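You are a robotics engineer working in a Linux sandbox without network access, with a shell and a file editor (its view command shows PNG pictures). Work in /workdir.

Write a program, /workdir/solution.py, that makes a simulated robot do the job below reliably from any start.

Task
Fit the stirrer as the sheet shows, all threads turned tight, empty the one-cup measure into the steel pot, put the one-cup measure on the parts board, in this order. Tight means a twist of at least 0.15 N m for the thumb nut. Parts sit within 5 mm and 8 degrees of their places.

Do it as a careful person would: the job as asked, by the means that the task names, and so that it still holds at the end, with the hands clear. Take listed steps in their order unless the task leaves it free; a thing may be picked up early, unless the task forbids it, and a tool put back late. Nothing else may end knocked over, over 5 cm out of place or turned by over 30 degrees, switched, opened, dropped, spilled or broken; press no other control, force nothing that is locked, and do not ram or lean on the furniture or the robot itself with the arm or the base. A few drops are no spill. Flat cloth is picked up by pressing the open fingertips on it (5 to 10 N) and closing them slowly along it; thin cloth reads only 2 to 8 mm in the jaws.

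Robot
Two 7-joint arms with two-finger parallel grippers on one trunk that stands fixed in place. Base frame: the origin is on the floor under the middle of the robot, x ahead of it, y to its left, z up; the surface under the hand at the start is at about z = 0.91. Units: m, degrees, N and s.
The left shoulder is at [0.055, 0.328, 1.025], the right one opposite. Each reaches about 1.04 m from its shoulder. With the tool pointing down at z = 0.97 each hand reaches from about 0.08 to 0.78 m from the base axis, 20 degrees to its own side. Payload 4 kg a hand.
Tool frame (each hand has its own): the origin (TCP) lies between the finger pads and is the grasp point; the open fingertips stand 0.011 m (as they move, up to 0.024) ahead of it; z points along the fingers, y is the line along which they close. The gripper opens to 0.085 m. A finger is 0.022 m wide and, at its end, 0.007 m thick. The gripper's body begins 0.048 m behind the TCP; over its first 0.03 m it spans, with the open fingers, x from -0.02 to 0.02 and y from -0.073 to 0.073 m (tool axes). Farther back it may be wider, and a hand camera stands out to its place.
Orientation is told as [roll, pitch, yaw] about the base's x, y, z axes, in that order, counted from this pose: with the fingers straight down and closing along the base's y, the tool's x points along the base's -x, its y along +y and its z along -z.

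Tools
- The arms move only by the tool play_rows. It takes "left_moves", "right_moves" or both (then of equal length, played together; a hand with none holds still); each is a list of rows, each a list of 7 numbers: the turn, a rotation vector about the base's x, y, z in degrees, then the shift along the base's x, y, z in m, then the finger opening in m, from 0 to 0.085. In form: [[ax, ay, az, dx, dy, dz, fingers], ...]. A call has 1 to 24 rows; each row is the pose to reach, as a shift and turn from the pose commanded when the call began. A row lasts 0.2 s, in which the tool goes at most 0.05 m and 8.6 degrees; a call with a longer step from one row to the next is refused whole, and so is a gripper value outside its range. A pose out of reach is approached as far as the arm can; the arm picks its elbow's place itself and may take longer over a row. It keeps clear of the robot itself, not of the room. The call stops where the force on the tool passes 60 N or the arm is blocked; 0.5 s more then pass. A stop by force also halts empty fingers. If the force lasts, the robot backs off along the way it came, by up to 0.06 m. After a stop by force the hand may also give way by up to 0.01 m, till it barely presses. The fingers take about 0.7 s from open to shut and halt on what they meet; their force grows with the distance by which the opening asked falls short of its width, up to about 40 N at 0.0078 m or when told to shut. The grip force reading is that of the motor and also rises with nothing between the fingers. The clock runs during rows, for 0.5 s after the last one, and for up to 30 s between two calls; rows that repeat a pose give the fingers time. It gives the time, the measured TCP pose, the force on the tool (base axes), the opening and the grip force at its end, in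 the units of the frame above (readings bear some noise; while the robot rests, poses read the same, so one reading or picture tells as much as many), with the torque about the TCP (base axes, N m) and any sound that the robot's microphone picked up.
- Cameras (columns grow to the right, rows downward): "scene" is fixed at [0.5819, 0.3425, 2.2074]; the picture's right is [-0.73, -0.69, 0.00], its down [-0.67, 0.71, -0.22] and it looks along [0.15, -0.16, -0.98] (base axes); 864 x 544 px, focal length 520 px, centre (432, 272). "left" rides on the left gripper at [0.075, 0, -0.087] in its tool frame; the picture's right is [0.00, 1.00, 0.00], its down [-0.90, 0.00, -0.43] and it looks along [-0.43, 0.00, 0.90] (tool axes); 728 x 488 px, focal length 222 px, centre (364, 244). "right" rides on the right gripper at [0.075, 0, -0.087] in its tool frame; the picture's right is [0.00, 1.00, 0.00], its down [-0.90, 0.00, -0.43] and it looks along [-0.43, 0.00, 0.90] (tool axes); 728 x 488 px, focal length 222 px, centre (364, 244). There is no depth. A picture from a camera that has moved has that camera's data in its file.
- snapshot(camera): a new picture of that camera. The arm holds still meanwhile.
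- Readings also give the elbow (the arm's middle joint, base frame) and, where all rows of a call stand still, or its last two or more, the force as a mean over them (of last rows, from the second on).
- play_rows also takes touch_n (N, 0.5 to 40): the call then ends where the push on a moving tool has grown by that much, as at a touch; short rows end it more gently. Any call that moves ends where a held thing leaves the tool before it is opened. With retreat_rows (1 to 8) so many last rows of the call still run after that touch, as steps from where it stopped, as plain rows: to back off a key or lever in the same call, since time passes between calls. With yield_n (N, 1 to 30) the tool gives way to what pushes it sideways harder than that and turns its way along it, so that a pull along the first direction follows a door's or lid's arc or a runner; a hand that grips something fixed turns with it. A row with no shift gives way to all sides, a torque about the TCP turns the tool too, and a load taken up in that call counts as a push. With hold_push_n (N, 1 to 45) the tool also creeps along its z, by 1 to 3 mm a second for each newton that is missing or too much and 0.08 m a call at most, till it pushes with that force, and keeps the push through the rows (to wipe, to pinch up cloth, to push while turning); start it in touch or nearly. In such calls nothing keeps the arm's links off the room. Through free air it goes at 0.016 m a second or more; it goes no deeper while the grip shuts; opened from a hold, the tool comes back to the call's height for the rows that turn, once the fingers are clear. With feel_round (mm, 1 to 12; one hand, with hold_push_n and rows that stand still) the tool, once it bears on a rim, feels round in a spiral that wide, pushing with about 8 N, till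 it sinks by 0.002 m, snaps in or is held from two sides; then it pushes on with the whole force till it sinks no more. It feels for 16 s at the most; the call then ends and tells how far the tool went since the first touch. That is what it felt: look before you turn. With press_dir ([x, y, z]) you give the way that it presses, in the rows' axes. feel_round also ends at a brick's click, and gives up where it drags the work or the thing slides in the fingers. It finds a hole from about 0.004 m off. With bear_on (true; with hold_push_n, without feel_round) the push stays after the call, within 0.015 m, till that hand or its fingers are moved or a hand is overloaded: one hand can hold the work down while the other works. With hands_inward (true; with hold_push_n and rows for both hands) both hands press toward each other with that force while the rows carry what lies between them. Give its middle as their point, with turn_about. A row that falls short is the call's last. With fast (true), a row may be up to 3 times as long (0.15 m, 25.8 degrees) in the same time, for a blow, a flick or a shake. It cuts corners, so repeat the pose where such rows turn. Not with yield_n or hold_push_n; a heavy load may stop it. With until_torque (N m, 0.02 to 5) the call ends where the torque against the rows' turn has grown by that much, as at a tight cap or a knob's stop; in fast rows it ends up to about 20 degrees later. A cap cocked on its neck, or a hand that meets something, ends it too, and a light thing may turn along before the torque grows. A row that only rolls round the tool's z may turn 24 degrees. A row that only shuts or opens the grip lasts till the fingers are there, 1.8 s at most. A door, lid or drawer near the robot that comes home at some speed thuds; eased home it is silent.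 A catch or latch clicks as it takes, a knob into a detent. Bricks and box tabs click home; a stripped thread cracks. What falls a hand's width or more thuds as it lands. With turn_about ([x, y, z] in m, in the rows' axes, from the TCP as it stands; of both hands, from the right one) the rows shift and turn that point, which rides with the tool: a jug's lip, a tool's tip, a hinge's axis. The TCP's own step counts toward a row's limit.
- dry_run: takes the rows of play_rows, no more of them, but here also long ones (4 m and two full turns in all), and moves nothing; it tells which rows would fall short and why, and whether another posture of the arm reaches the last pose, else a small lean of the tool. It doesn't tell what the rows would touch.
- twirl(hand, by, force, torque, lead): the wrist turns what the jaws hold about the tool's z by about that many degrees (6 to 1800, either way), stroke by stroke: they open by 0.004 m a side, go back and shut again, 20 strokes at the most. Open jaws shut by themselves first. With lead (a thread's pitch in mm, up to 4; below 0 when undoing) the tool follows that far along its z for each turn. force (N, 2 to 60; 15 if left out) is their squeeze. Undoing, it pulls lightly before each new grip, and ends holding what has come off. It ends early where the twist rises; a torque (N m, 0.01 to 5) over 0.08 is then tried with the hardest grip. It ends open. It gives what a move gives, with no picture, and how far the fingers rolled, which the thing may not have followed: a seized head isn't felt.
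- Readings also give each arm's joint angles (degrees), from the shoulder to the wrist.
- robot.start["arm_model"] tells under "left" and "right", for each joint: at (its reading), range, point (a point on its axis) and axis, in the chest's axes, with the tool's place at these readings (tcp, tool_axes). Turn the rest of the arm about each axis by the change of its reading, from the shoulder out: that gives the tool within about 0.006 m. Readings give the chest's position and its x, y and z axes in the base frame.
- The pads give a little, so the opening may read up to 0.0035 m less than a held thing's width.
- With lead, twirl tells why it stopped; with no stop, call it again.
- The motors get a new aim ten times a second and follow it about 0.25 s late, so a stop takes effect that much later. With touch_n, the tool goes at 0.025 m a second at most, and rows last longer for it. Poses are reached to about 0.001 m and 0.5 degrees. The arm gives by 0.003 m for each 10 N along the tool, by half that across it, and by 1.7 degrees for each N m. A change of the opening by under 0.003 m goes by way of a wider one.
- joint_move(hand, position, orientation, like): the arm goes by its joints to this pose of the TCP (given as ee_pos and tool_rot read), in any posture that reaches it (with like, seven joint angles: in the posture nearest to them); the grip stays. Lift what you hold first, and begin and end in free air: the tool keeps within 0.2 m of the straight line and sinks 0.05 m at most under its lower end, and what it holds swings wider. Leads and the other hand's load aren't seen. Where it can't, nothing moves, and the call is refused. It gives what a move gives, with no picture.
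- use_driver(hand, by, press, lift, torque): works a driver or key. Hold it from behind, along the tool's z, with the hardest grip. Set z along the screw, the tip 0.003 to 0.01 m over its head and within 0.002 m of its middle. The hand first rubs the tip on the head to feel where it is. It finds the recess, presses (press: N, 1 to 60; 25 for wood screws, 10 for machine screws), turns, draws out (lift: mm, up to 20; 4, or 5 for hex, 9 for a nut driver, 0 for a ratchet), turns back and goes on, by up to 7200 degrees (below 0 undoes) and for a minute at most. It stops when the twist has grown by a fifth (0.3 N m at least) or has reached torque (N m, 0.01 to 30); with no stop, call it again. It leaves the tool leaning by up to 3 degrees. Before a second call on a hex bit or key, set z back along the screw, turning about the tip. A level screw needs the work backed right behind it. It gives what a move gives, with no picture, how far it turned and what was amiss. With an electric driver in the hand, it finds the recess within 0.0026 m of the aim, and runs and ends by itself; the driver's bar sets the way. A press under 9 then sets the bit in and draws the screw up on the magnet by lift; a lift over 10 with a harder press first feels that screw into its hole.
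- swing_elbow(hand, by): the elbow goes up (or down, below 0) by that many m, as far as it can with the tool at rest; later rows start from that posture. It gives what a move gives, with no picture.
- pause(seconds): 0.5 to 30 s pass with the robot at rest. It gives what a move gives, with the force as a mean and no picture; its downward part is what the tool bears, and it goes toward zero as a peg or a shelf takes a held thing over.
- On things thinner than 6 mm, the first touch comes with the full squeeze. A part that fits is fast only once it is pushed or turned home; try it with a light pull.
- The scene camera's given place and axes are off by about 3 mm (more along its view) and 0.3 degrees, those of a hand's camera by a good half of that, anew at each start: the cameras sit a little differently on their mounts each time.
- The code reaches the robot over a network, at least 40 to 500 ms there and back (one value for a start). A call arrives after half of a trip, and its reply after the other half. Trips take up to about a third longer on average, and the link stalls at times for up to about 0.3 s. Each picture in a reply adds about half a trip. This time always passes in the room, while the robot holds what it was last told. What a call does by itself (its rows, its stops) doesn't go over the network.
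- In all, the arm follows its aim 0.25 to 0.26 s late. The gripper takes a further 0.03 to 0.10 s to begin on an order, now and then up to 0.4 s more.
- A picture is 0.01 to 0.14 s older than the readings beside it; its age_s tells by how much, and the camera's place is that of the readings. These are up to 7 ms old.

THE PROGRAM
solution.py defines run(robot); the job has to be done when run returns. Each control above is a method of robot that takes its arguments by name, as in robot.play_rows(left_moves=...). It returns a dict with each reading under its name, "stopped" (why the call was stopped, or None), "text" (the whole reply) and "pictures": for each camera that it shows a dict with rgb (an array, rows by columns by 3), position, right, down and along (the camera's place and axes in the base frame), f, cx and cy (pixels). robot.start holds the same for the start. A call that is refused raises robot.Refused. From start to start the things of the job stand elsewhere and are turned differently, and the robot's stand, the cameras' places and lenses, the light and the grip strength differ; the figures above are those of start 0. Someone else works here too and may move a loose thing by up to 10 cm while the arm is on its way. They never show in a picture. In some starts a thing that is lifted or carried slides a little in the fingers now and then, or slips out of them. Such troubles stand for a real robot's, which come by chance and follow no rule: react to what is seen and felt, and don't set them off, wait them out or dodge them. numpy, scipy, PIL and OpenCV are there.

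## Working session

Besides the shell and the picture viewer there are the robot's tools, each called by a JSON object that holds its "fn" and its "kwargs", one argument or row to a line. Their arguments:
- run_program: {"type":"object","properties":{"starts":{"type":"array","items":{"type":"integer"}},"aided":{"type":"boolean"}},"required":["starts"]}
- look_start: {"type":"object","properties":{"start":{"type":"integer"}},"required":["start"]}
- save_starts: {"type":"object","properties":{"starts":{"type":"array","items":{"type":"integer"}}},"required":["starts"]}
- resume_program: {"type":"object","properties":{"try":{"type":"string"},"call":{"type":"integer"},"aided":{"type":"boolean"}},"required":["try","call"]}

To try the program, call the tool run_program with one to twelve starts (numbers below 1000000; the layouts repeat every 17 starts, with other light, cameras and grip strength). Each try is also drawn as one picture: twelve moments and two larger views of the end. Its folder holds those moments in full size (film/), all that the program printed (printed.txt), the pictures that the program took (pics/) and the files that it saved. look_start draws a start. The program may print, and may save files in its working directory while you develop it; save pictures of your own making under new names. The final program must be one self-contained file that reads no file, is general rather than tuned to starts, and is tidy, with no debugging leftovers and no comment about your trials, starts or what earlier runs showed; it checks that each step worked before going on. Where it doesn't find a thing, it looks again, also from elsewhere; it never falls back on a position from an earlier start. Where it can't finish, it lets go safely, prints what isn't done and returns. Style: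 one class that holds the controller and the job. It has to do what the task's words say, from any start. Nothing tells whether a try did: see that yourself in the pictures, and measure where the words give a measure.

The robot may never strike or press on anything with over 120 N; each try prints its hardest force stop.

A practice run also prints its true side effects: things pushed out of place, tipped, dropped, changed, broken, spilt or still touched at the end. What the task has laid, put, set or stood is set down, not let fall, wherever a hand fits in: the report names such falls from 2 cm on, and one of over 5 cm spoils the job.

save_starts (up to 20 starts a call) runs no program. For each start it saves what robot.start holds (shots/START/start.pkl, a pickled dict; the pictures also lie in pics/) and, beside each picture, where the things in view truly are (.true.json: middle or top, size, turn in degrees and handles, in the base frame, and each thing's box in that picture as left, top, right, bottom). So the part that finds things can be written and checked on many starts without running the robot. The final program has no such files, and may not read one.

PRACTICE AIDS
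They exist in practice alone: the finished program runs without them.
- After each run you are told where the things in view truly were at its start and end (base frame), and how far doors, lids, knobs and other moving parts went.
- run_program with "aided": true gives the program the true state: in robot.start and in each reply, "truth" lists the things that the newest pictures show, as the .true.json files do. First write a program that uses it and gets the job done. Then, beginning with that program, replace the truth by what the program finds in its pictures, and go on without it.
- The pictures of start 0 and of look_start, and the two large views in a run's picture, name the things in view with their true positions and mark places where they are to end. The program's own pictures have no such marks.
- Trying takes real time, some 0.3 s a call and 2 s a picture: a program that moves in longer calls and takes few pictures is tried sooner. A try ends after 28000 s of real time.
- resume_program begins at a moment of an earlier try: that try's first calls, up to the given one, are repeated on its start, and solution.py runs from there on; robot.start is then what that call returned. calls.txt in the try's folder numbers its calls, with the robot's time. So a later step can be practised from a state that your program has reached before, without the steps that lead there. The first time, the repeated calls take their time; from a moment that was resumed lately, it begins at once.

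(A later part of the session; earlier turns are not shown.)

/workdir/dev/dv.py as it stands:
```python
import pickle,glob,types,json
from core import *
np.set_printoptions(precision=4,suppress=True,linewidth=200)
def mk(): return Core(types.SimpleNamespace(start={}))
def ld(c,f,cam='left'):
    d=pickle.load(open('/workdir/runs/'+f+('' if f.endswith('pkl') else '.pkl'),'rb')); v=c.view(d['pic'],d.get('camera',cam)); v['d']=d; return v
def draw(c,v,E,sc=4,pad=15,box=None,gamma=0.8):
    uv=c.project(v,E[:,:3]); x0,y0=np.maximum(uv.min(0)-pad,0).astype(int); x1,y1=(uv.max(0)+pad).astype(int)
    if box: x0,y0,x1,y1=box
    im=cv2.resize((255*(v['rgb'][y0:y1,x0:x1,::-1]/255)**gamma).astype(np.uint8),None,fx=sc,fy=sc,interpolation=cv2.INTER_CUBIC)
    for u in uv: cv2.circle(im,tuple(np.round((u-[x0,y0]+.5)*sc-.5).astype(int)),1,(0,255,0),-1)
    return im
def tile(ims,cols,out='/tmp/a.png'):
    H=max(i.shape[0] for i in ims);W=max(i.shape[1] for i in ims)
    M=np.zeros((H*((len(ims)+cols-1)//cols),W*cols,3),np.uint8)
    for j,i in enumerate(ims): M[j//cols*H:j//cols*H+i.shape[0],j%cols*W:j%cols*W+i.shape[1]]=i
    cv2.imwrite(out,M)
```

View /workdir/runs/055_start264/film.png

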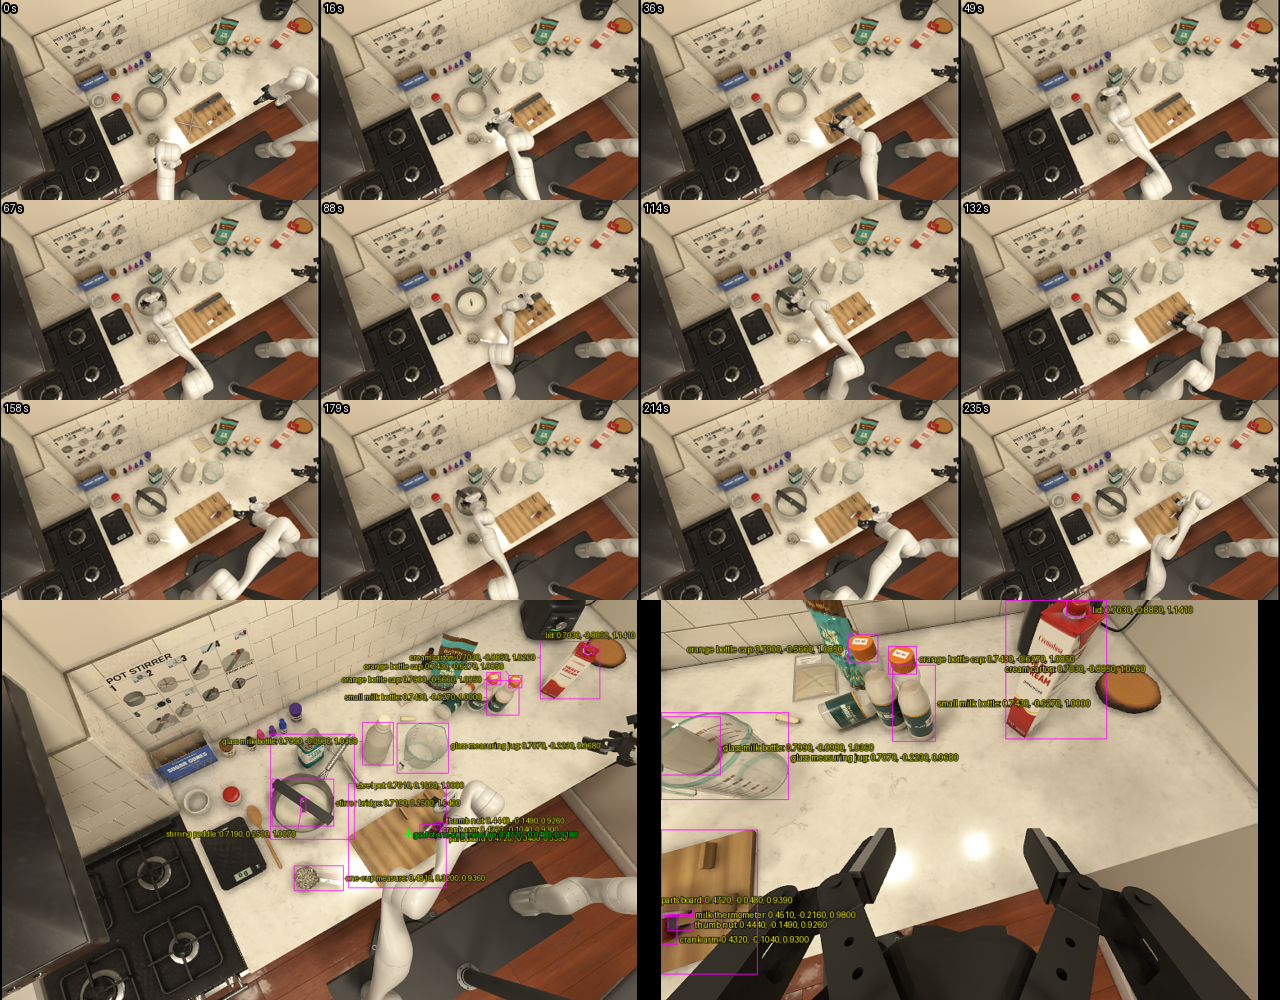

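View /workdir/runs/055_start260/film.png

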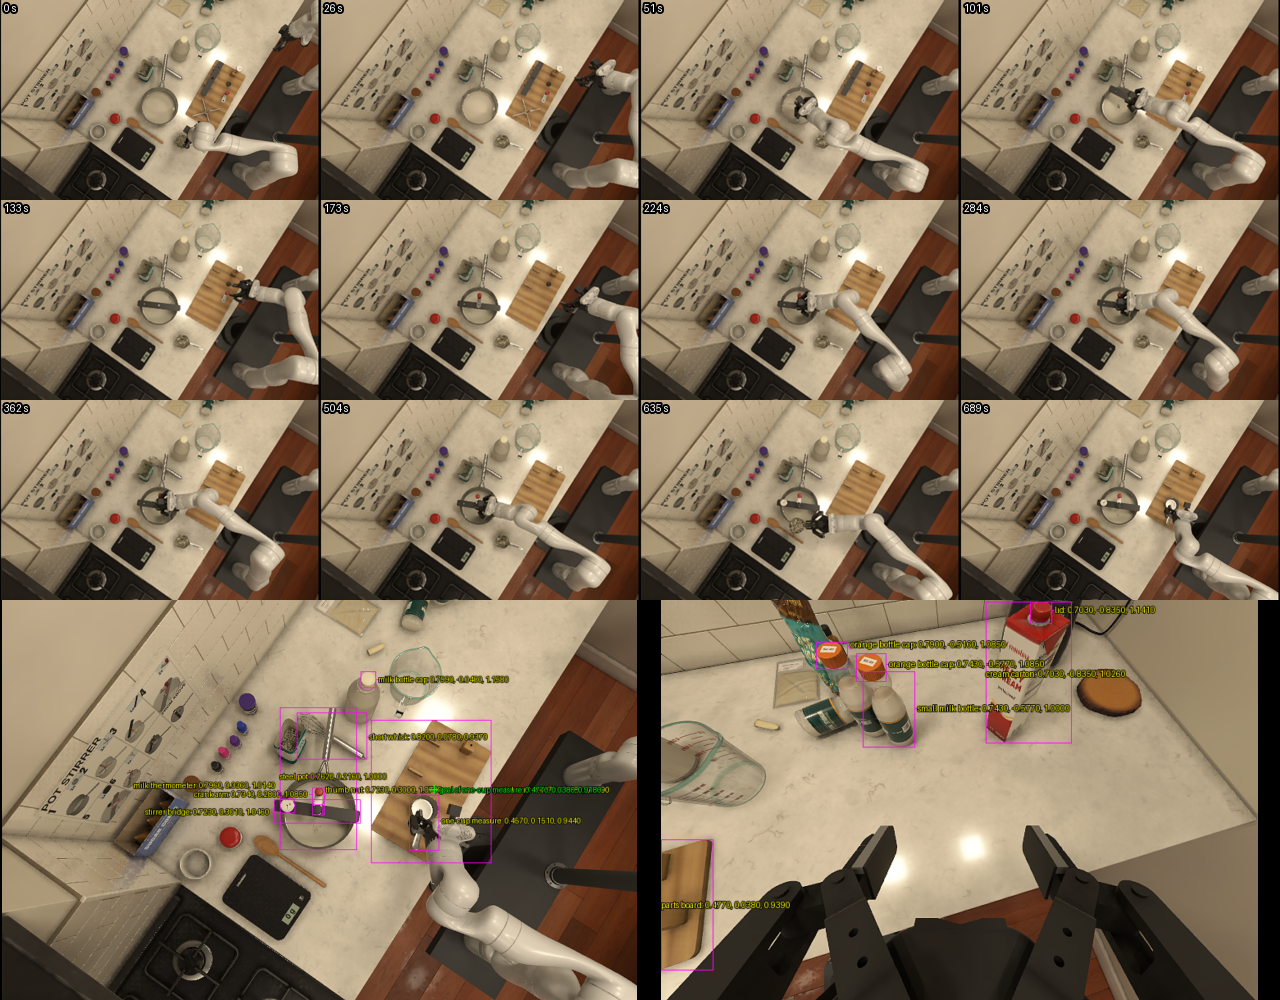

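```bash
cd /workdir/runs/055_start264; ls; ls pics | tail -30; sed -n 60,120p calls.txt | cut -c1-220
```

```text
calls.txt
film
film.png
pics
printed.txt
solution.py
094_left.json
094_left.png
096_left.json
096_left.png
098_left.json
098_left.png
107_left.json
107_left.png
109_left.json
109_left.png
111_left.json
111_left.png
114_left.json
114_left.png
116_left.json
116_left.png
118_left.json
118_left.png
125_left.json
125_left.png
128_left.json
128_left.png
130_left.json
130_left.png
132_left.json
132_left.png
134_left.json
134_left.png
137_left.json
137_left.png
60 132.5 s snapshot
61 133.6 s play_rows
62 134.8 s play_rows
63 136.6 s play_rows
64 140.0 s play_rows
65 141.2 s play_rows
66 143.0 s play_rows
67 147.6 s play_rows
68 147.7 s snapshot
69 152.0 s play_rows
70 152.1 s snapshot
71 154.6 s play_rows
72 154.7 s snapshot
73 157.5 s play_rows
74 157.6 s snapshot
75 160.0 s play_rows
76 160.1 s snapshot
77 163.5 s play_rows
78 163.6 s snapshot
79 164.6 s play_rows
80 170.0 s play_rows
81 171.0 s play_rows
82 172.8 s play_rows
83 178.2 s play_rows
84 179.0 s play_rows
85 179.1 s snapshot
86 183.4 s play_rows
87 183.4 s snapshot
88 185.9 s play_rows
89 186.0 s snapshot
90 188.8 s play_rows
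91 188.9 s snapshot
92 191.4 s play_rows
93 191.4 s snapshot
94 194.8 s play_rows
95 194.9 s snapshot
96 196.0 s play_rows
97 201.4 s play_rows
98 202.3 s play_rows
99 204.2 s play_rows
100 209.5 s play_rows
101 209.6 s snapshot
102 213.9 s play_rows
103 214.0 s snapshot
104 216.4 s play_rows
105 216.5 s snapshot
106 219.5 s play_rows
107 219.6 s snapshot
108 222.1 s play_rows
109 222.1 s snapshot
110 225.5 s play_rows
111 225.6 s snapshot
112 226.7 s play_rows
113 232.0 s play_rows
114 233.0 s play_rows
115 234.8 s play_rows
```

```bash
cd /workdir/runs/055_start264/pics; ls *_left.png | tr '\n' ' '; python - <<'E'
from PIL import Image
import glob, json
fs=sorted(glob.glob('*_left.png'))
sel=fs[-22:-10]
print(sel)
W=Image.new('RGB',(728*2*3//3*1,0))
ims=[Image.open(f).resize((485,325)) for f in sel]
W=Image.new('RGB',(485*3,325*4))
for i,im in enumerate(ims): W.paste(im,((i%3)*485,(i//3)*325))
W.save('/workdir/dev/v264.png')
for f in sel:
    j=json.load(open(f.replace('.png','.json'))); print(f,[round(x,3) for x in j['position']],[round(x,2) for x in j['along']])
E
```

```text
000_left.png 007_left.png 009_left.png 011_left.png 014_left.png 017_left.png 019_left.png 023_left.png 031_left.png 042_left.png 044_left.png 047_left.png 051_left.png 058_left.png 068_left.png 071_left.png 073_left.png 077_left.png 087_left.png 089_left.png 091_left.png 094_left.png 096_left.png 098_left.png 107_left.png 109_left.png 111_left.png 114_left.png 116_left.png 118_left.png 125_left.png 128_left.png 130_left.png 132_left.png 134_left.png 137_left.png ['068_left.png', '071_left.png', '073_left.png', '077_left.png', '087_left.png', '089_left.png', '091_left.png', '094_left.png', '096_left.png', '098_left.png', '107_left.png', '109_left.png']
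068_left.png [0.719, 0.25, 1.219] [0.25, -0.03, -0.97]
071_left.png [0.392, -0.055, 1.334] [0.08, -0.02, -1.0]
073_left.png [0.422, -0.086, 1.185] [0.24, 0.05, -0.97]
077_left.png [0.421, -0.086, 1.075] [0.24, 0.05, -0.97]
087_left.png [0.717, 0.25, 1.218] [0.25, -0.03, -0.97]
089_left.png [0.394, -0.054, 1.333] [0.07, -0.02, -1.0]
091_left.png [0.391, 0.045, 1.334] [0.07, -0.02, -1.0]
094_left.png [0.391, -0.155, 1.334] [0.07, -0.02, -1.0]
096_left.png [0.392, -0.055, 1.333] [0.08, -0.02, -1.0]
098_left.png [0.496, -0.109, 1.157] [-0.41, -0.12, -0.9]
107_left.png [0.718, 0.249, 1.217] [0.25, -0.02, -0.97]
109_left.png [0.392, -0.054, 1.335] [0.08, -0.02, -1.0]
```

View /workdir/dev/v264.png

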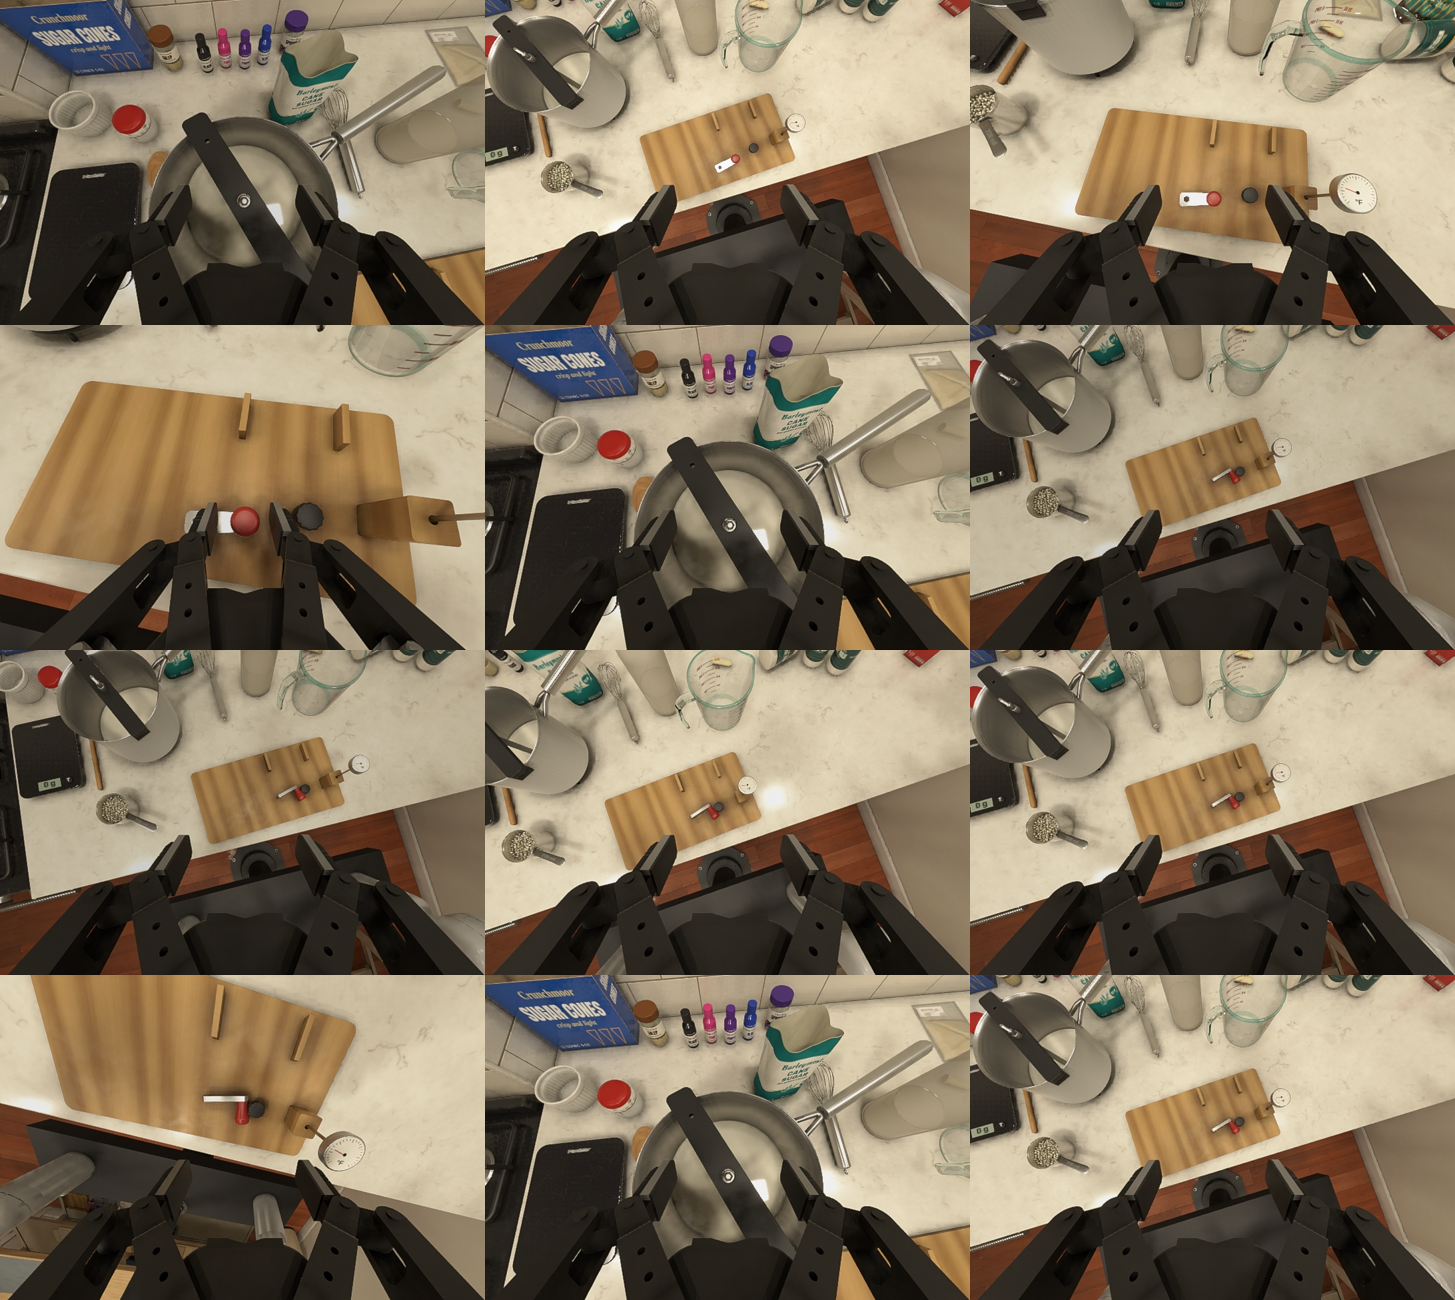

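```bash
cd /workdir/runs/055_start260; grep -n snapshot calls.txt | sed -n 17,30p | tr '\n' ';'; cd pics; python - <<'E'
from PIL import Image
import glob, json
fs=sorted(glob.glob('*_left.png'))
sel=fs[18:27]
W=Image.new('RGB',(480*3,400*3))
for i,f in enumerate(sel):
    j=json.load(open(f.replace('.png','.json'))); print(f,[round(x,3) for x in j['position']],[round(x,2) for x in j['along']])
    W.paste(Image.open(f).crop((244,180,484,380)).resize((480,400),Image.LANCZOS),((i%3)*480,(i//3)*400))
W.save('/workdir/dev/v260.png')
E
```

```text
55:55 128.4 s snapshot;57:57 131.7 s snapshot;60:60 137.8 s snapshot;66:66 149.6 s snapshot;76:76 169.0 s snapshot;78:78 173.1 s snapshot;80:80 176.4 s snapshot;82:82 179.3 s snapshot;85:85 186.0 s snapshot;91:91 198.3 s snapshot;113:113 235.9 s snapshot;117:117 240.6 s snapshot;119:119 242.3 s snapshot;121:121 244.0 s snapshot;078_left.png [0.428, -0.001, 1.077] [0.25, 0.06, -0.97]
086_left.png [0.741, 0.262, 1.266] [0.22, 0.13, -0.97]
097_left.png [0.721, 0.303, 1.252] [0.25, -0.01, -0.97]
100_left.png [0.398, 0.034, 1.333] [0.08, -0.02, -1.0]
102_left.png [0.451, -0.057, 1.195] [0.18, -0.18, -0.97]
104_left.png [0.448, -0.056, 1.186] [0.09, -0.23, -0.97]
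108_left.png [0.446, -0.054, 1.062] [0.09, -0.23, -0.97]
115_left.png [0.694, 0.347, 1.27] [0.21, 0.14, -0.97]
139_left.png [0.722, 0.301, 1.271] [0.25, -0.01, -0.97]
```

View /workdir/dev/v260.png

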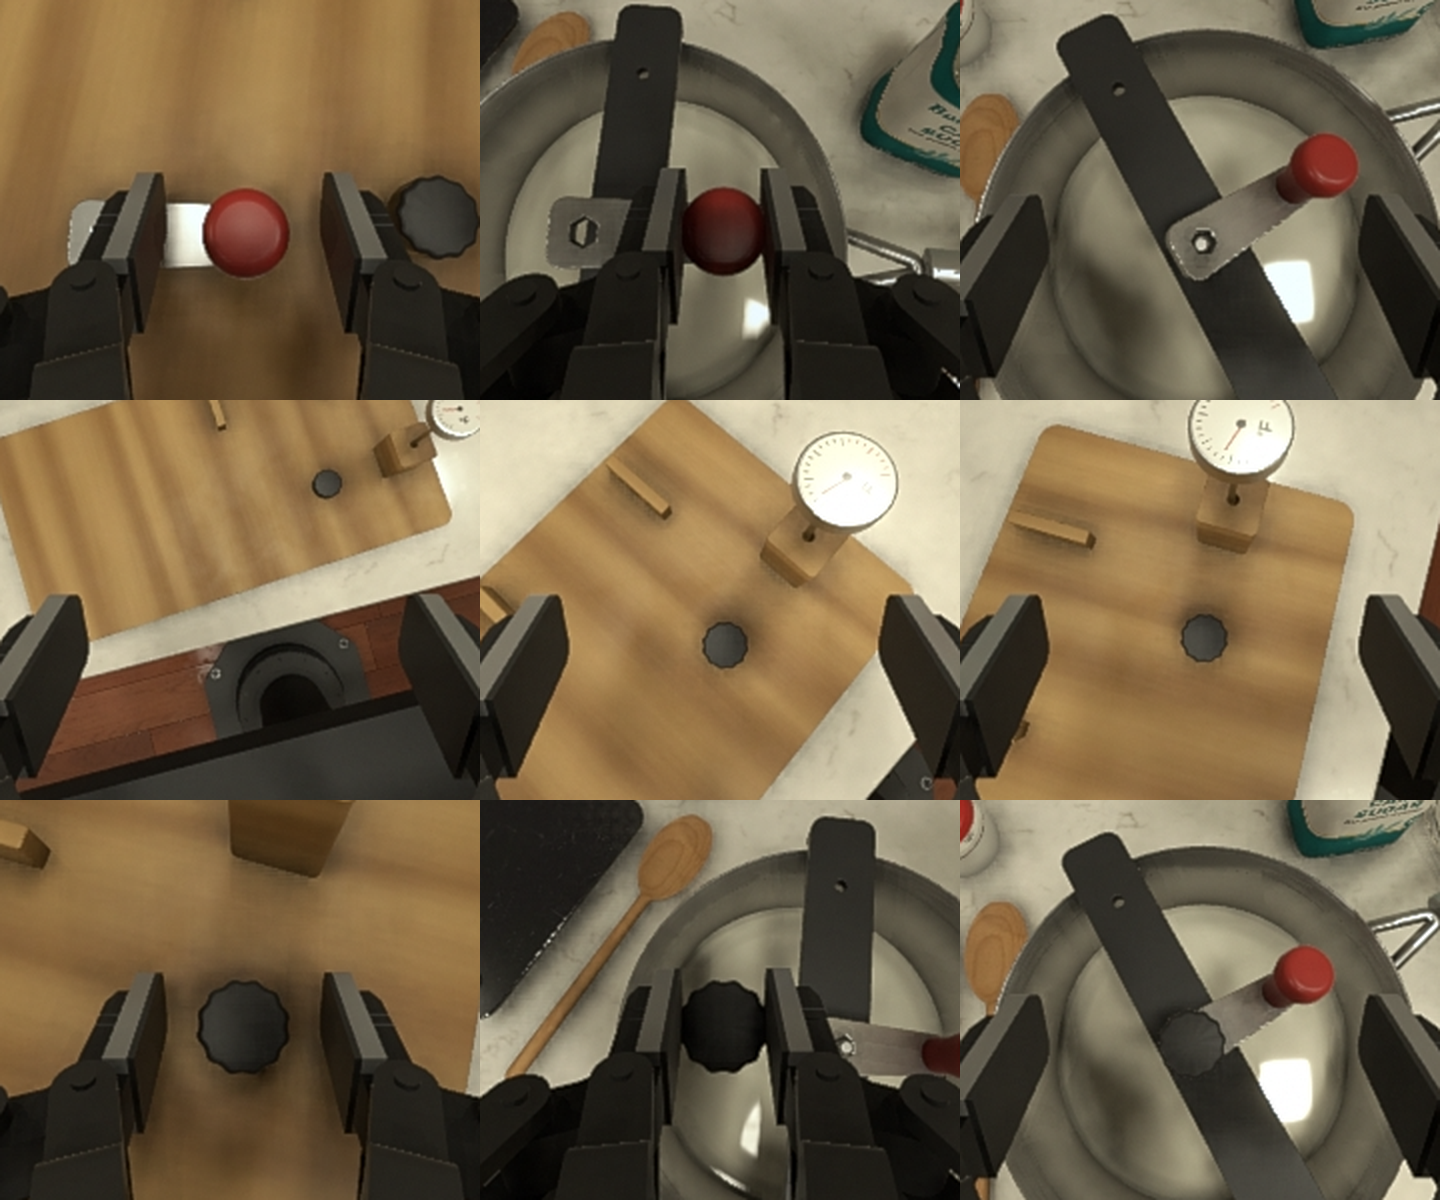

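```bash
cd /workdir/dev; cat x6.py; cat mk2.sh; cat t11.py | head -40; cat h2.py
```

```text
def run(robot):
    s=Dev(robot)
    try:
        for n in ('prepare','fit_paddle','fit_bridge'):
            if not s.attempt(getattr(s,n)): return
        s.log('== LAY')
        seen=s.ready_crank()
        place=s.standing('crank',s.on_board(0.1))
        A=-100 if s.pot[1]>0.25 else 20 if s.pot[1]<0.15 else -40
        s.grasp('crank',seen,lambda a:a+(70 if A>-60 and A<0 else 0 if A<0 else 60),20); s.set_down(place,A+(90 if A<-60 else -90))
        s.grasp('crank',(place,A+(90 if A<-60 else -90)),lambda a:A,60)
        s.travel(place+0.06*UP,lean(A,-10),COUNTER+0.08)
        s.lower(0.06); s.let_go()
        s.move((place+0.1*UP,lean(-30,20)))
        s.look(); s.log('== LAID',s.true('crank'))
        s.attempt(s.fit_crank)
        s.look(); s.log('== END',s.true('crank'))
    except (RuntimeError,KeyError) as e: print('FAILED',repr(e))
#!/bin/bash
cat /workdir/dev/job.py /workdir/dev/h2.py $1 > /workdir/solution.py
from d2 import *
from PIL import Image
def png(n,w):
    f='/workdir/runs/047_start241/pics/%s_left'%n; p=json.load(open(f+'.json')); p['rgb']=np.asarray(Image.open(f+'.png').convert('RGB')); c.now['left_gripper_width']=w; return c.view(p,'left')
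c,v=ld('048_start241/p031') if glob.glob('/workdir/runs/048_start241/p031.pkl') else ld('048_start241/p03*')
for n,w in (('043',.085),('061',.034),('080',.085),('096',.034),('107',.085),('122',.022),('124',.022)):
    v=png(n,w); print(n); c.find('pot',v,vec(.77,.15,RIM),0.02,0.0,0.3)
    if w>.08: c.find('shaft',v,vec(.767,.15,SHAFT_TOP),0.008,0.0)


import pickle, json, traceback
np.set_printoptions(precision=4,suppress=True,linewidth=250)
TRUE={'pot':'steel pot','board':'parts board','paddle':'stirring paddle','shaft':'stirring paddle','hex':'stirring paddle','stud':'stirring paddle','bridge':'stirrer bridge','hole':'stirrer bridge','crank':'crank arm','nut':'thumb nut','thermometer':'milk thermometer','stem':'milk thermometer','cup':'one-cup measure','handle':'steel pot'}
class Dev(StirrerJob):
    def __init__(s,robot):
        s.f=open('log.txt','w'); s.n=0; s.T={}; s.k=0
        super().__init__(robot); s.upd(robot.start)
    def upd(s,o):
        for t in o.get('truth',[]):
            if 'centre' in t: s.T[t['name']]=dict(t,n=s.n)
    def log(s,*a): print(*a,file=s.f,flush=True)
    def state(s): return {k:v for k,v in s.__dict__.items() if k not in('robot','now','f','T','lastpic')}
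    def call(s,name,**k):
        if s.now['t']>s.LIMIT: raise KeyError('dev time limit')
        o=super().call(name,**k); s.n+=1; s.upd(o)
        h='right' if ('right_moves' in k and 'left_moves' not in k) or k.get('hand')=='right' else 'left'
        if name=='pause': pass
        elif name not in('snapshot','dry_run'):
            extra=[l for l in o['text'].split('\n') if not l.startswith(('left_','right_','chest','t:','left joints','right joints'))]
            p,R=s.pose(h); import inspect
            who='<'.join(f.function for f in inspect.stack()[2:6] if f.function not in('run','<module>','attempt','wrapped','_run_code','run_path','_run_module_code'))
            s.log(' #%d'%s.n,who,h[0] if h=='right' else '','t%.0f'%o['t'],p,'az%.1f tl%.1f'%(azimuth_of(R),np.degrees(np.arccos(-R[2,2]))),'F',o[h+'_ft_force'],'T',o[h+'_wrist_torque'][2],'w',o[h+'_gripper_width'],*(['J',np.round(o[h+'_joint angles']).astype(int)] if 'cup' in who or name=='joint_move' else []),*[e.replace("(left hand): ","").replace("the force on the tool changed by as much as was asked; the commanded pose now lies on the row's line, as far along as the tool got","TOUCH").replace("the torque grew by the amount asked; the commanded pose is now the measured one","TORQUE")[:260] for e in extra])
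        else: s.lastpic=o
        return o
    def look(s,camera='left'):
        v=super().look(camera); o=s.lastpic; s.k+=1; name='p%03d'%s.n
        d={k:x for k,x in {**s.now,**o}.items() if k!='pictures'}; d['pic']=o['pictures'][camera]; d['camera']=camera; d['state']=s.state()
        pickle.dump(d,open(name+'.pkl','wb')); s.log(' #%d'%s.n,'PIC',camera); return v
    CHEAT=False
    def find(s,name,view,around,reach,*a,**k):
        r=super().find(name,view,around,reach,*a,**k)
        if r is None and s.CHEAT and TRUE[name] in s.T and reach!=0.008:
            t=s.T[TRUE[name]]; y=t['yaw']; c=vec(*t['centre'])+{'pot':-.0945,'cup':-.0435,'crank':.0227}.get(name,0)*heading(y)
            s.log('!! MISSED',name); print('MISSED',name,s.n); return at_height(c,around[2]),y
        return r
    SPY=False; LIMIT=1100
    def spy(s,tag):
        if not s.T: return 0
        s.call('snapshot',camera='left'); n,c,p=[s.T[k]['yaw'] for k in('thumb nut','crank arm','stirring paddle')]
        s.log('   SPY',tag,'nut-paddle %d crank-paddle %d paddle %d'%(wrap(n-p),wrap(c-p,60),p)); return wrap(c-p,60)
    def run_nut_down(s):
        s.spy('before run down'); super().run_nut_down(); s.spy('seated')

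    def true(s,name):
        t=s.T.get(TRUE.get(name))
        if not t: return ''
        c=vec(*t['centre']); y=t['yaw']; f,top=t['foot_top_z']
        c=c+{'pot':-.0945,'handle':-.0945,'cup':-.0435,'crank':.0227,'hole':.08}.get(name,0)*heading(y)
        return 'TRUE %s y%.0f tl%d z%.3f-%.3f%s'%(c[:2].round(4),y,t['tilt'],f,top,'' if t['n']==s.n else ' (old)')
    def note(s,name,place,axes,score,share):
        s.log('   >',name,place,'y%.1f tl%.1f'%(bearing(axes[:,0]),np.degrees(np.arccos(np.clip(axes[2,2],-1,1)))),'sc%.2f sh%.2f'%(score,share),s.true(name.split()[-1]))
for _n in 'prepare fit_paddle fit_bridge fit_crank start_nut centre_crank tighten_nut align_stirrer fit_thermometer empty_cup put_cup'.split():
    def _w(n):
        def wrapped(s,*a):
            if a: return getattr(StirrerJob,n)(s,*a)
            s.log('==',n,'from call',s.n); pickle.dump(s.state(),open('state_%s_%d.pkl'%(n,s.n),'wb'))
            try: return getattr(StirrerJob,n)(s)
            except Exception as e:
                s.log('!!',n,repr(e)); raise
            finally: s.log('   truth:',*['\n      '+k+' '+s.true(k) for k in('pot','paddle','bridge','crank','nut','thermometer','cup') if s.T and n in('tighten_nut','align_stirrer','put_cup')])
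        return wrapped
    setattr(Dev,_n,_w(_n))
STEPS='prepare fit_paddle fit_bridge fit_crank start_nut centre_crank tighten_nut align_stirrer fit_thermometer empty_cup put_cup'.split()
RESUME=None
def run(robot):
    s=Dev(robot)
    try:
        if RESUME is None: s.run()
        else:
            s.__dict__.update(pickle.loads(RESUME[1]))
            for n in STEPS[STEPS.index(RESUME[0]):]:
                if not s.attempt(getattr(s,n)) or n==RESUME[2]: break
    except (RuntimeError,KeyError) as e:
        print('FAILED',repr(e))
```

```bash
cd /workdir/dev; cat d2.py; grep -h "> stud" /workdir/runs/05[34]_*/log.txt | awk '{print $(NF-8),$(NF-7),$(NF-6),$(NF-5),$(NF-4)}' | head -0; for f in /workdir/runs/05[34]_*/log.txt; do echo -n "$(basename $(dirname $f)) "; grep "> stud" $f | grep -o "sc[-0-9.]* sh[0-9.]*" | tr '\n' ';'; echo; done; grep -n "note" job.py
```

```text
import pickle,glob,types,json,time
from job import *
from dv import tile
np.set_printoptions(precision=4,suppress=True,linewidth=200)
class Off(StirrerJob):
    def note(s,name,place,axes,score,share): print('   >',name,place,'y%.1f tl%.1f'%(bearing(axes[:,0]),np.degrees(np.arccos(np.clip(axes[2,2],-1,1)))),'sc%.2f sh%.2f'%(score,share))
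def ld(f,cam='left'):
    f=sorted(glob.glob('/workdir/runs/'+f+('' if f.endswith('pkl') else '.pkl')))[-1]
    d=pickle.load(open(f,'rb')); d.setdefault('left_gripper_width',0.085); d.setdefault('right_gripper_width',0.085); c=Off(types.SimpleNamespace(start=d))
    if 'state' in d: c.__dict__.update(d['state'])
    else: c.mount['left']=(MOUNT_AT+[.0004,-.0002,-.0025],turn([-.02,0,.06])@MOUNT_AXES)
    v=c.view(d['pic'],d.get('camera',cam)); v['d']=d; return c,v
def draw(c,v,E,sc=4,pad=15,box=None,gamma=0.8):
    uv=c.project(v,E[:,:3]); x0,y0=np.maximum(uv.min(0)-pad,0).astype(int); x1,y1=(uv.max(0)+pad).astype(int)
    if box: x0,y0,x1,y1=box
    im=cv2.resize((255*(v['rgb'][y0:y1,x0:x1,::-1]/255)**gamma).astype(np.uint8),None,fx=sc,fy=sc,interpolation=cv2.INTER_CUBIC)
    for u in uv: cv2.circle(im,tuple(np.round((u-[x0,y0]+.5)*sc-.5).astype(int)),1,(0,255,0),-1)
    return im
053_start224 sc0.94 sh1.00;sc0.97 sh1.00;sc0.45 sh0.44;
053_start225 sc0.98 sh1.00;sc0.98 sh1.00;sc0.98 sh1.00;sc0.27 sh0.44;
053_start226 sc0.98 sh1.00;sc0.96 sh1.00;sc0.24 sh0.44;
053_start227 sc0.97 sh1.00;sc0.96 sh1.00;sc0.91 sh1.00;sc0.98 sh1.00;
053_start228 sc0.95 sh1.00;sc0.98 sh1.00;sc0.37 sh0.50;
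054_start229 sc0.95 sh1.00;sc0.51 sh0.38;
054_start230 sc0.96 sh1.00;sc0.37 sh0.44;
054_start231 sc0.97 sh1.00;sc0.33 sh0.44;
054_start232 sc0.98 sh1.00;sc0.31 sh0.38;
054_start250 sc0.94 sh1.00;sc0.25 sh0.44;
054_start251 sc0.96 sh1.00;sc0.41 sh0.44;
054_start252 sc0.97 sh1.00;sc0.28 sh0.50;
054_start253 sc0.96 sh0.94;sc0.17 sh0.44;
054_start254 sc0.95 sh1.00;sc0.44 sh0.44;
054_start255 sc0.96 sh1.00;sc0.30 sh0.38;
429:            self.note("mount", -axes.T @ place * 1e3, axes, 0, share)
475:        self.note(name, place, axes, match, share)
483:    def note(self, *what):
653:        self.note("held " + name, place, axes, 0, share)
702:        self.note("handle", self.pot, yaw(angle), score, 0)
706:            self.note("handle", self.pot, axes, score, 0)
712:        self.note("pot", place, _, 0, share)
837:            self.note("hex", self.shaft, yaw(self.hex), 0, 0)
937:            self.note("twist %s" % tight, vec(push, twist, 0), np.eye(3), 0, 0)
945:        """Looks down on the stirrer, notes where its shaft is and tells which way the crank points."""
953:        self.note("crank", knob, axes, 0, _)
955:        self.note("shaft", self.shaft, axes, 0, _)
986:        self.note("hole", self.hole, np.eye(3), length(self.hole - guess) * 1e3, 0)
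1010:            self.note("stem", top + STEM * down + tip * side, tool, score, tip * 1e3)
1091:        self.note("grain", np.zeros(3), np.eye(3), 100 * self.graininess(view), 0)
```

```bash
cd /workdir/dev; grep -h "> stud" /workdir/runs/0[45]*/log.txt | grep -o "sc[-0-9.]* sh[0-9.]*" | sed 's/sc//;s/sh//' | awk '{m=$1<$2?$1:$2; printf "%.1f\n", m}' | sort | uniq -c; echo; grep -h "> shaft" /workdir/runs/0[45]*/log.txt | grep -v "sc0.00" | grep -o "sc[-0-9.]* sh[0-9.]*" | sed 's/sc//;s/sh//' | awk '{m=$1<$2?$1:$2; printf "%.1f\n", m}' | sort | uniq -c; cat ed.py; cat x8.py | head -40
```

```text
      3 0.2
      5 0.3
      6 0.4
     11 0.9
     37 1.0

      1 0.6
     36 0.7
     80 0.8
      2 0.9
import sys
class Ed:
    def __init__(s,f='job.py'): s.f='/workdir/dev/'+f; s.s=open(s.f).read()
    def __call__(s,a,b,n=1):
        assert s.s.count(a)>=1,('missing',a)
        if n==1: assert s.s.count(a)==1,(s.s.count(a),a)
        s.s=s.s.replace(a,b)
    def method(s,name,new):
        import re
        m=re.search(r'(    @staticmethod\n)?    def %s\(.*?(?=\n    def |\n    @staticmethod|\n    # ------|\n\ndef )'%name,s.s,re.S); assert m,name
        s.s=s.s[:m.start()]+new.strip('\n')+'\n'+s.s[m.end():] if new else s.s[:m.start()]+s.s[m.end()+1:]
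    def __enter__(s): return s
    def __exit__(s,t,*a):
        if t is None: open(s.f,'w').write(s.s); import ast; ast.parse(s.s)

_ms=Dev.measure_stem; _pk=Dev.pick
def measure_stem(s):
    _ms(s)
    if not s.retries: s.held=*s.held[:2],s.held[2]@turn([3,3,0])
Dev.measure_stem=measure_stem
def pick(s,name,*a):
    _pk(s,name,*a)
    if name=='nut' and not s.retries:
        p,R=s.pose(); k=0.25+0.3*((s.pot[0]*1e4)%1)
        s.travel(at_height(p+k*(s.pot-p),RIM+0.11),lean(-45,40),RIM+0.11); s.fingers(0.036); s.look(); s.log('== DROPPED',s.true('nut'))
        s.lost='nut',*s.pose(),0.0
        raise RuntimeError('test drop')
Dev.pick=pick; Dev.LIMIT=1600
```

```bash
cd /workdir/runs; ls -d 0[2-5]*_start* | wc -l; grep -H -i "left the fingers\|slid" 0[2-5]*/printed.txt | sed 's/printed.txt:Trouble: //' | awk -F/ '{print $1": "$2}' | cut -c1-70 | sort -t_ -k2 | uniq | head -60; ls -d 0[2-5]*_start* | sed 's/.*start//' | sort -un | wc -l
```

```text
143
032_start109: printed.txt:FAILED the cup left the fingers
034_start117: the bridge left the fingers.
038_start117: the cup left the fingers.
034_start118: the crank left the fingers.
035_start118: the cup left the fingers.
035_start122: the nut left the fingers.
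036_start123: the bridge left the fingers.
035_start131: the thermometer left the fingers.
041_start204: the nut has slid in the fingers.
046_start216: printed.txt:FAILED RuntimeError('the crank left the fing
043_start218: printed.txt:FAILED RuntimeError('the crank left the fing
052_start222: printed.txt:FAILED RuntimeError('the nut left the finger
053_start225: the crank left the fingers.
053_start225: the nut has slid in the fingers.
054_start232: the bridge left the fingers.
054_start232: the cup left the fingers.
048_start236: the bridge left the fingers.
047_start241: the crank left the fingers.
049_start241: the crank left the fingers.
049_start246: the crank left the fingers.
049_start249: the bridge left the fingers.
049_start249: the nut left the fingers.
055_start264: the crank left the fingers.
85
```

```bash
cd /workdir/runs; for d in 035_start131 035_start118 038_start117 049_start246 049_start249 049_start241 035_start122; do echo "== $d"; cut -c1-100 $d/printed.txt | head -8; done; grep -n -B6 -A12 "thermometer left" 035_start131/log.txt | cut -c1-190 | head -40
```

```text
== 035_start131
Trouble: the thermometer left the fingers.
Trouble: the thermometer is not where it was.
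Trouble: the thermometer is not where it was.
Trouble: the thermometer is not to be seen.
Not done: put the thermometer in; empty the measure into the pot; put the measure on the parts board
== 035_start118
Trouble: the cup left the fingers.
Done.
== 038_start117
Trouble: the cup left the fingers.
Trouble: the cup is not to be seen.
Trouble: the cup is not to be seen.
Trouble: the cup is not to be seen.
Not done: put the measure on the parts board.
== 049_start246
Trouble: the crank left the fingers.
Done.
== 049_start249
Trouble: the bridge left the fingers.
Trouble: the nut left the fingers.
Trouble: the fingers did not close properly on the nut.
Trouble: the fingers did not close properly on the nut.
Trouble: the fingers did not close properly on the nut.
Trouble: the fingers did not close properly on the nut.
Trouble: the fingers did not close properly on the nut.
Not done: run the nut down; set the crank square on the shaft; tighten the nut; centre the stirrer; 
== 049_start241
Trouble: the paddle did not reach the pot's floor.
Trouble: the paddle did not reach the pot's floor.
Trouble: the crank left the fingers.
solution.py:1138: RuntimeWarning: invalid value encountered in arccos
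  s.log(' #%d'%s.n,who,h[0] if h=='right' else '','t%.0f'%o['t'],p,'az%.1f tl%.1f'%(azimuth_of(R),np
Done.
== 035_start122
Trouble: the crank does not go into its place.
Trouble: the crank does not go into its place.
Trouble: the crank does not go into its place.
Trouble: the nut does not go into its place.
Trouble: the nut does not go into its place.
Trouble: the nut does not go into its place.
Trouble: the nut does not go into its place.
Trouble: the nut left the fingers.
331- #239 move<measure_stem<fit_thermometer r t500 [ 0.4194 -0.6395  1.1803] az-15.1 tl44.9 F [0.0, 0.1, -0.6] T -0.01 w 0.0855
332- #240 move<travel<fit_thermometer  t505 [0.5977 0.2984 1.2535] az-12.3 tl47.3 F [-0.3, 0.3, -0.8] T 0.02 w 0.0369
333- #241 move<fit_thermometer  t507 [0.7865 0.2368 1.2168] az-12.0 tl47.5 F [0.8, -0.1, 0.6] T 0.02 w 0.0369
334- #242 move<settle<feed<fit_thermometer  t508 [0.7869 0.2383 1.2004] az-12.0 tl47.8 F [0.1, 0.9, 0.3] T -0.04 w 0.0369
335- #243 lower<feed<fit_thermometer  t512 [0.787  0.2379 1.1827] az-12.0 tl47.8 F [-1.0, 0.7, -1.4] T 0.01 w 0.0369
336- #244 lower<fit_thermometer  t515 [0.7879 0.2377 1.1341] az-12.0 tl47.6 F [0.5, 0.2, 0.3] T 0.02 w 0.0 stopped in row 12 the held thing left the tool; the commanded pose is now the measu
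337:!! fit_thermometer RuntimeError('the thermometer left the fingers')
338-   truth:
339- #245 fingers<back_off  t516 [0.788  0.2379 1.1337] az-12.0 tl47.6 F [0.0, -1.2, 0.9] T -0.02 w 0.0359
340- #246 move<rise<back_off  t518 [0.7882 0.2378 1.1739] az-12.0 tl47.6 F [0.2, -0.9, 0.9] T -0.01 w 0.0359
341-== fit_thermometer from call 246
342- #247 move<travel<find_hole<fit_thermometer  t520 [0.7916 0.2395 1.1409] az-6.9 tl40.0 F [0.7, -0.3, 1.3] T 0.0 w 0.0848
343- #248 PIC left
344-   > bridge [0.7238 0.2009 1.056 ] y26.4 tl0.0 sc0.46 sh1.00 TRUE [0.723 0.2  ] y27 tl0 z1.036-1.056
345-   > hole [0.795  0.2365 1.056 ] y0.0 tl0.0 sc0.52 sh0.31 TRUE [0.7943 0.2363] y27 tl0 z1.036-1.056
346- #249 move<travel<spot<seek  t525 [ 0.3656 -0.1288  1.2188] az-18.8 tl30.0 F [-0.6, -0.4, -0.2] T -0.03 w 0.0848
347- #250 PIC left
348-   > thermometer [0.3915 0.1513 1.041 ] y0.0 tl0.0 sc0.51 sh0.59 TRUE [0.795 0.236] y-35 tl0 z0.952-1.076
349- #251 move<travel<grasp<pick  t529 [0.3886 0.1582 1.11  ] az-55.0 tl45.9 F [0.1, 0.4, 0.3] T 0.01 w 0.0848
```

```bash
cd /workdir/runs; for d in 032_start109 034_start117 038_start117 034_start118 035_start118 036_start123 053_start225 054_start232 048_start236 049_start241 049_start246 049_start249; do echo "== $d"; grep -B3 "left the fingers" $d/log.txt | grep "^ #" | sed 's/F \[.*T [-0-9.]*//; s/the commanded.*//' | cut -c1-150; done
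```

```text
== 032_start109
 #214 move<travel<put_cup  t588 [0.3758 0.0679 1.0331] az-65.2 tl54.9  w 0.0181
 #215 move<travel<put_cup  t590 [0.3753 0.0671 0.9877] az-65.2 tl54.9  w 0.0001
== 034_start117
 #47 move<grasp<pick<fit_bridge  t111 [ 0.6385 -0.2268  0.9532] az-88.3 tl50.1  w 0.0604
 #48 fingers<close_on<grasp<pick  t113 [ 0.6384 -0.227   0.9531] az-88.2 tl50.1  w 0.034
 #49 move<rise<pick<fit_bridge  t115 [ 0.6387 -0.2275  0.9829] az-88.3 tl50.1  w 0.0
== 038_start117
 #283 move<travel<spot<seek  t689 [ 0.5085 -0.0887  1.2099] az-6.7 tl39.8  w 0.0 heard: thud stopped in row 18 the held thing left the tool; 
== 034_start118
 #62 move<grasp<pick<fit_crank  t128 [ 0.5006 -0.1184  0.9613] az8.3 tl51.9  w 0.0451
 #63 fingers<close_on<grasp<pick  t129 [ 0.5005 -0.1184  0.9613] az8.3 tl51.9  w 0.0224
 #64 move<rise<pick<fit_crank  t131 [ 0.5007 -0.1194  0.9919] az8.3 tl51.9  w 0.0
== 035_start118
 #278 move<travel<put_cup  t602 [0.5258 0.0249 1.0388] az-64.6 tl56.3  w 0.0181
 #279 move<travel<put_cup  t604 [0.5253 0.0266 0.9949] az-64.6 tl56.3  w 0.0
== 036_start123
 #40 move<grasp<pick<pick  t94 [ 0.4944 -0.1789  0.9541] az-86.3 tl39.9  w 0.0601
 #41 fingers<close_on<close_on<grasp  t96 [ 0.4943 -0.1789  0.954 ] az-86.3 tl39.9  w 0.0343
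 #42 rise<pick<pick<fit_bridge  t98 [ 0.4929 -0.1784  0.9841] az-86.3 tl40.0  w 0.0001 stopped in row 6 the held thing left the tool; 
== 053_start225
 #64 move<grasp<pick<pick  t138 [ 0.3682 -0.1508  0.9617] az11.0 tl40.0  w 0.0452
 #65 fingers<close_on<grasp<pick  t140 [ 0.3681 -0.1508  0.9618] az11.0 tl40.0  w 0.0232
 #66 move<rise<pick<pick  t141 [ 0.3684 -0.1516  0.9924] az11.0 tl40.0  w 0.0
== 054_start232
 #39 move<grasp<pick<fit_bridge  t98 [ 0.5996 -0.0334  0.9529] az-88.5 tl40.2  w 0.0599
 #40 fingers<close_on<grasp<pick  t100 [ 0.5997 -0.0336  0.9532] az-88.5 tl40.1  w 0.0339
 #41 move<rise<pick<fit_bridge  t102 [ 0.5988 -0.0339  0.983 ] az-88.6 tl39.8  w 0.0001
 #263 fingers<close_on<grasp<take_cup  t648 [0.5141 0.4607 0.9622] az-67.9 tl54.9  w 0.0181 J [-30  42  26  91 -60  94 144]
 #264 move<rise<take_cup<empty_cup  t650 [0.5136 0.4607 0.9822] az-67.9 tl54.6  w 0.0181 J [-30  40  26  90 -59  96 141]
 #265 move<travel<hover<empty_cup  t652 [0.5141 0.4602 1.1325] az-67.9 tl54.9  w 0.0 J [-30  31  26  76 -59 108 122] stopped in row 9 the held thing l
== 048_start236
 #40 move<grasp<pick<fit_bridge  t92 [ 0.6377 -0.228   0.9528] az-87.9 tl49.8  w 0.0599
 #41 fingers<close_on<grasp<pick  t93 [ 0.6377 -0.228   0.9529] az-87.9 tl49.8  w 0.0338
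 #42 move<rise<pick<fit_bridge  t95 [ 0.6385 -0.2286  0.9822] az-87.9 tl49.8  w 0.0001 stopped in row 6 the held thing left the tool; 
== 049_start241
 #106 move<grasp<pick<fit_crank  t259 [ 0.4623 -0.185   0.9613] az9.4 tl52.2  w 0.0452
 #107 fingers<close_on<grasp<pick  t260 [ 0.4622 -0.1849  0.9614] az9.4 tl52.2  w 0.0228
 #108 move<rise<pick<fit_crank  t263 [ 0.4617 -0.1853  0.9907] az9.4 tl52.2  w 0.0 stopped in row 6 the held thing left the tool; 
== 049_start246
 #63 fingers<close_on<grasp<pick  t140 [ 0.4002 -0.2699  0.9615] az8.9 tl48.0  w 0.0237
 #64 move<rise<pick<fit_crank  t142 [ 0.4002 -0.2699  0.9918] az8.9 tl48.0  w 0.0237
 #65 move<travel<hover<fit_crank  t144 [ 0.4009 -0.2679  1.1276] az9.0 tl48.2  w 0.0 stopped in row 9 the held thing left the tool; 
== 049_start249
 #39 move<grasp<pick<fit_bridge  t88 [ 0.5999 -0.0326  0.9526] az-88.2 tl40.2  w 0.0604
 #40 fingers<close_on<grasp<pick  t89 [ 0.5999 -0.0326  0.9525] az-88.2 tl40.2  w 0.0339
 #41 move<rise<pick<fit_bridge  t90 [ 0.6    -0.0332  0.9835] az-88.2 tl40.2  w 0.0
 #97 fingers<close_on<grasp<pick  t206 [ 0.4931 -0.0533  0.9471] az-70.0 tl40.2  w 0.0252
 #98 move<rise<pick<start_nut  t208 [ 0.4936 -0.0527  0.9774] az-70.0 tl40.2  w 0.0252
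 #99 move<travel<hover<start_nut  t212 [0.5954 0.1093 1.1557] az-27.4 tl40.0  w 0.0 heard: thud stopped in row 21 the held thing left the tool; 
```

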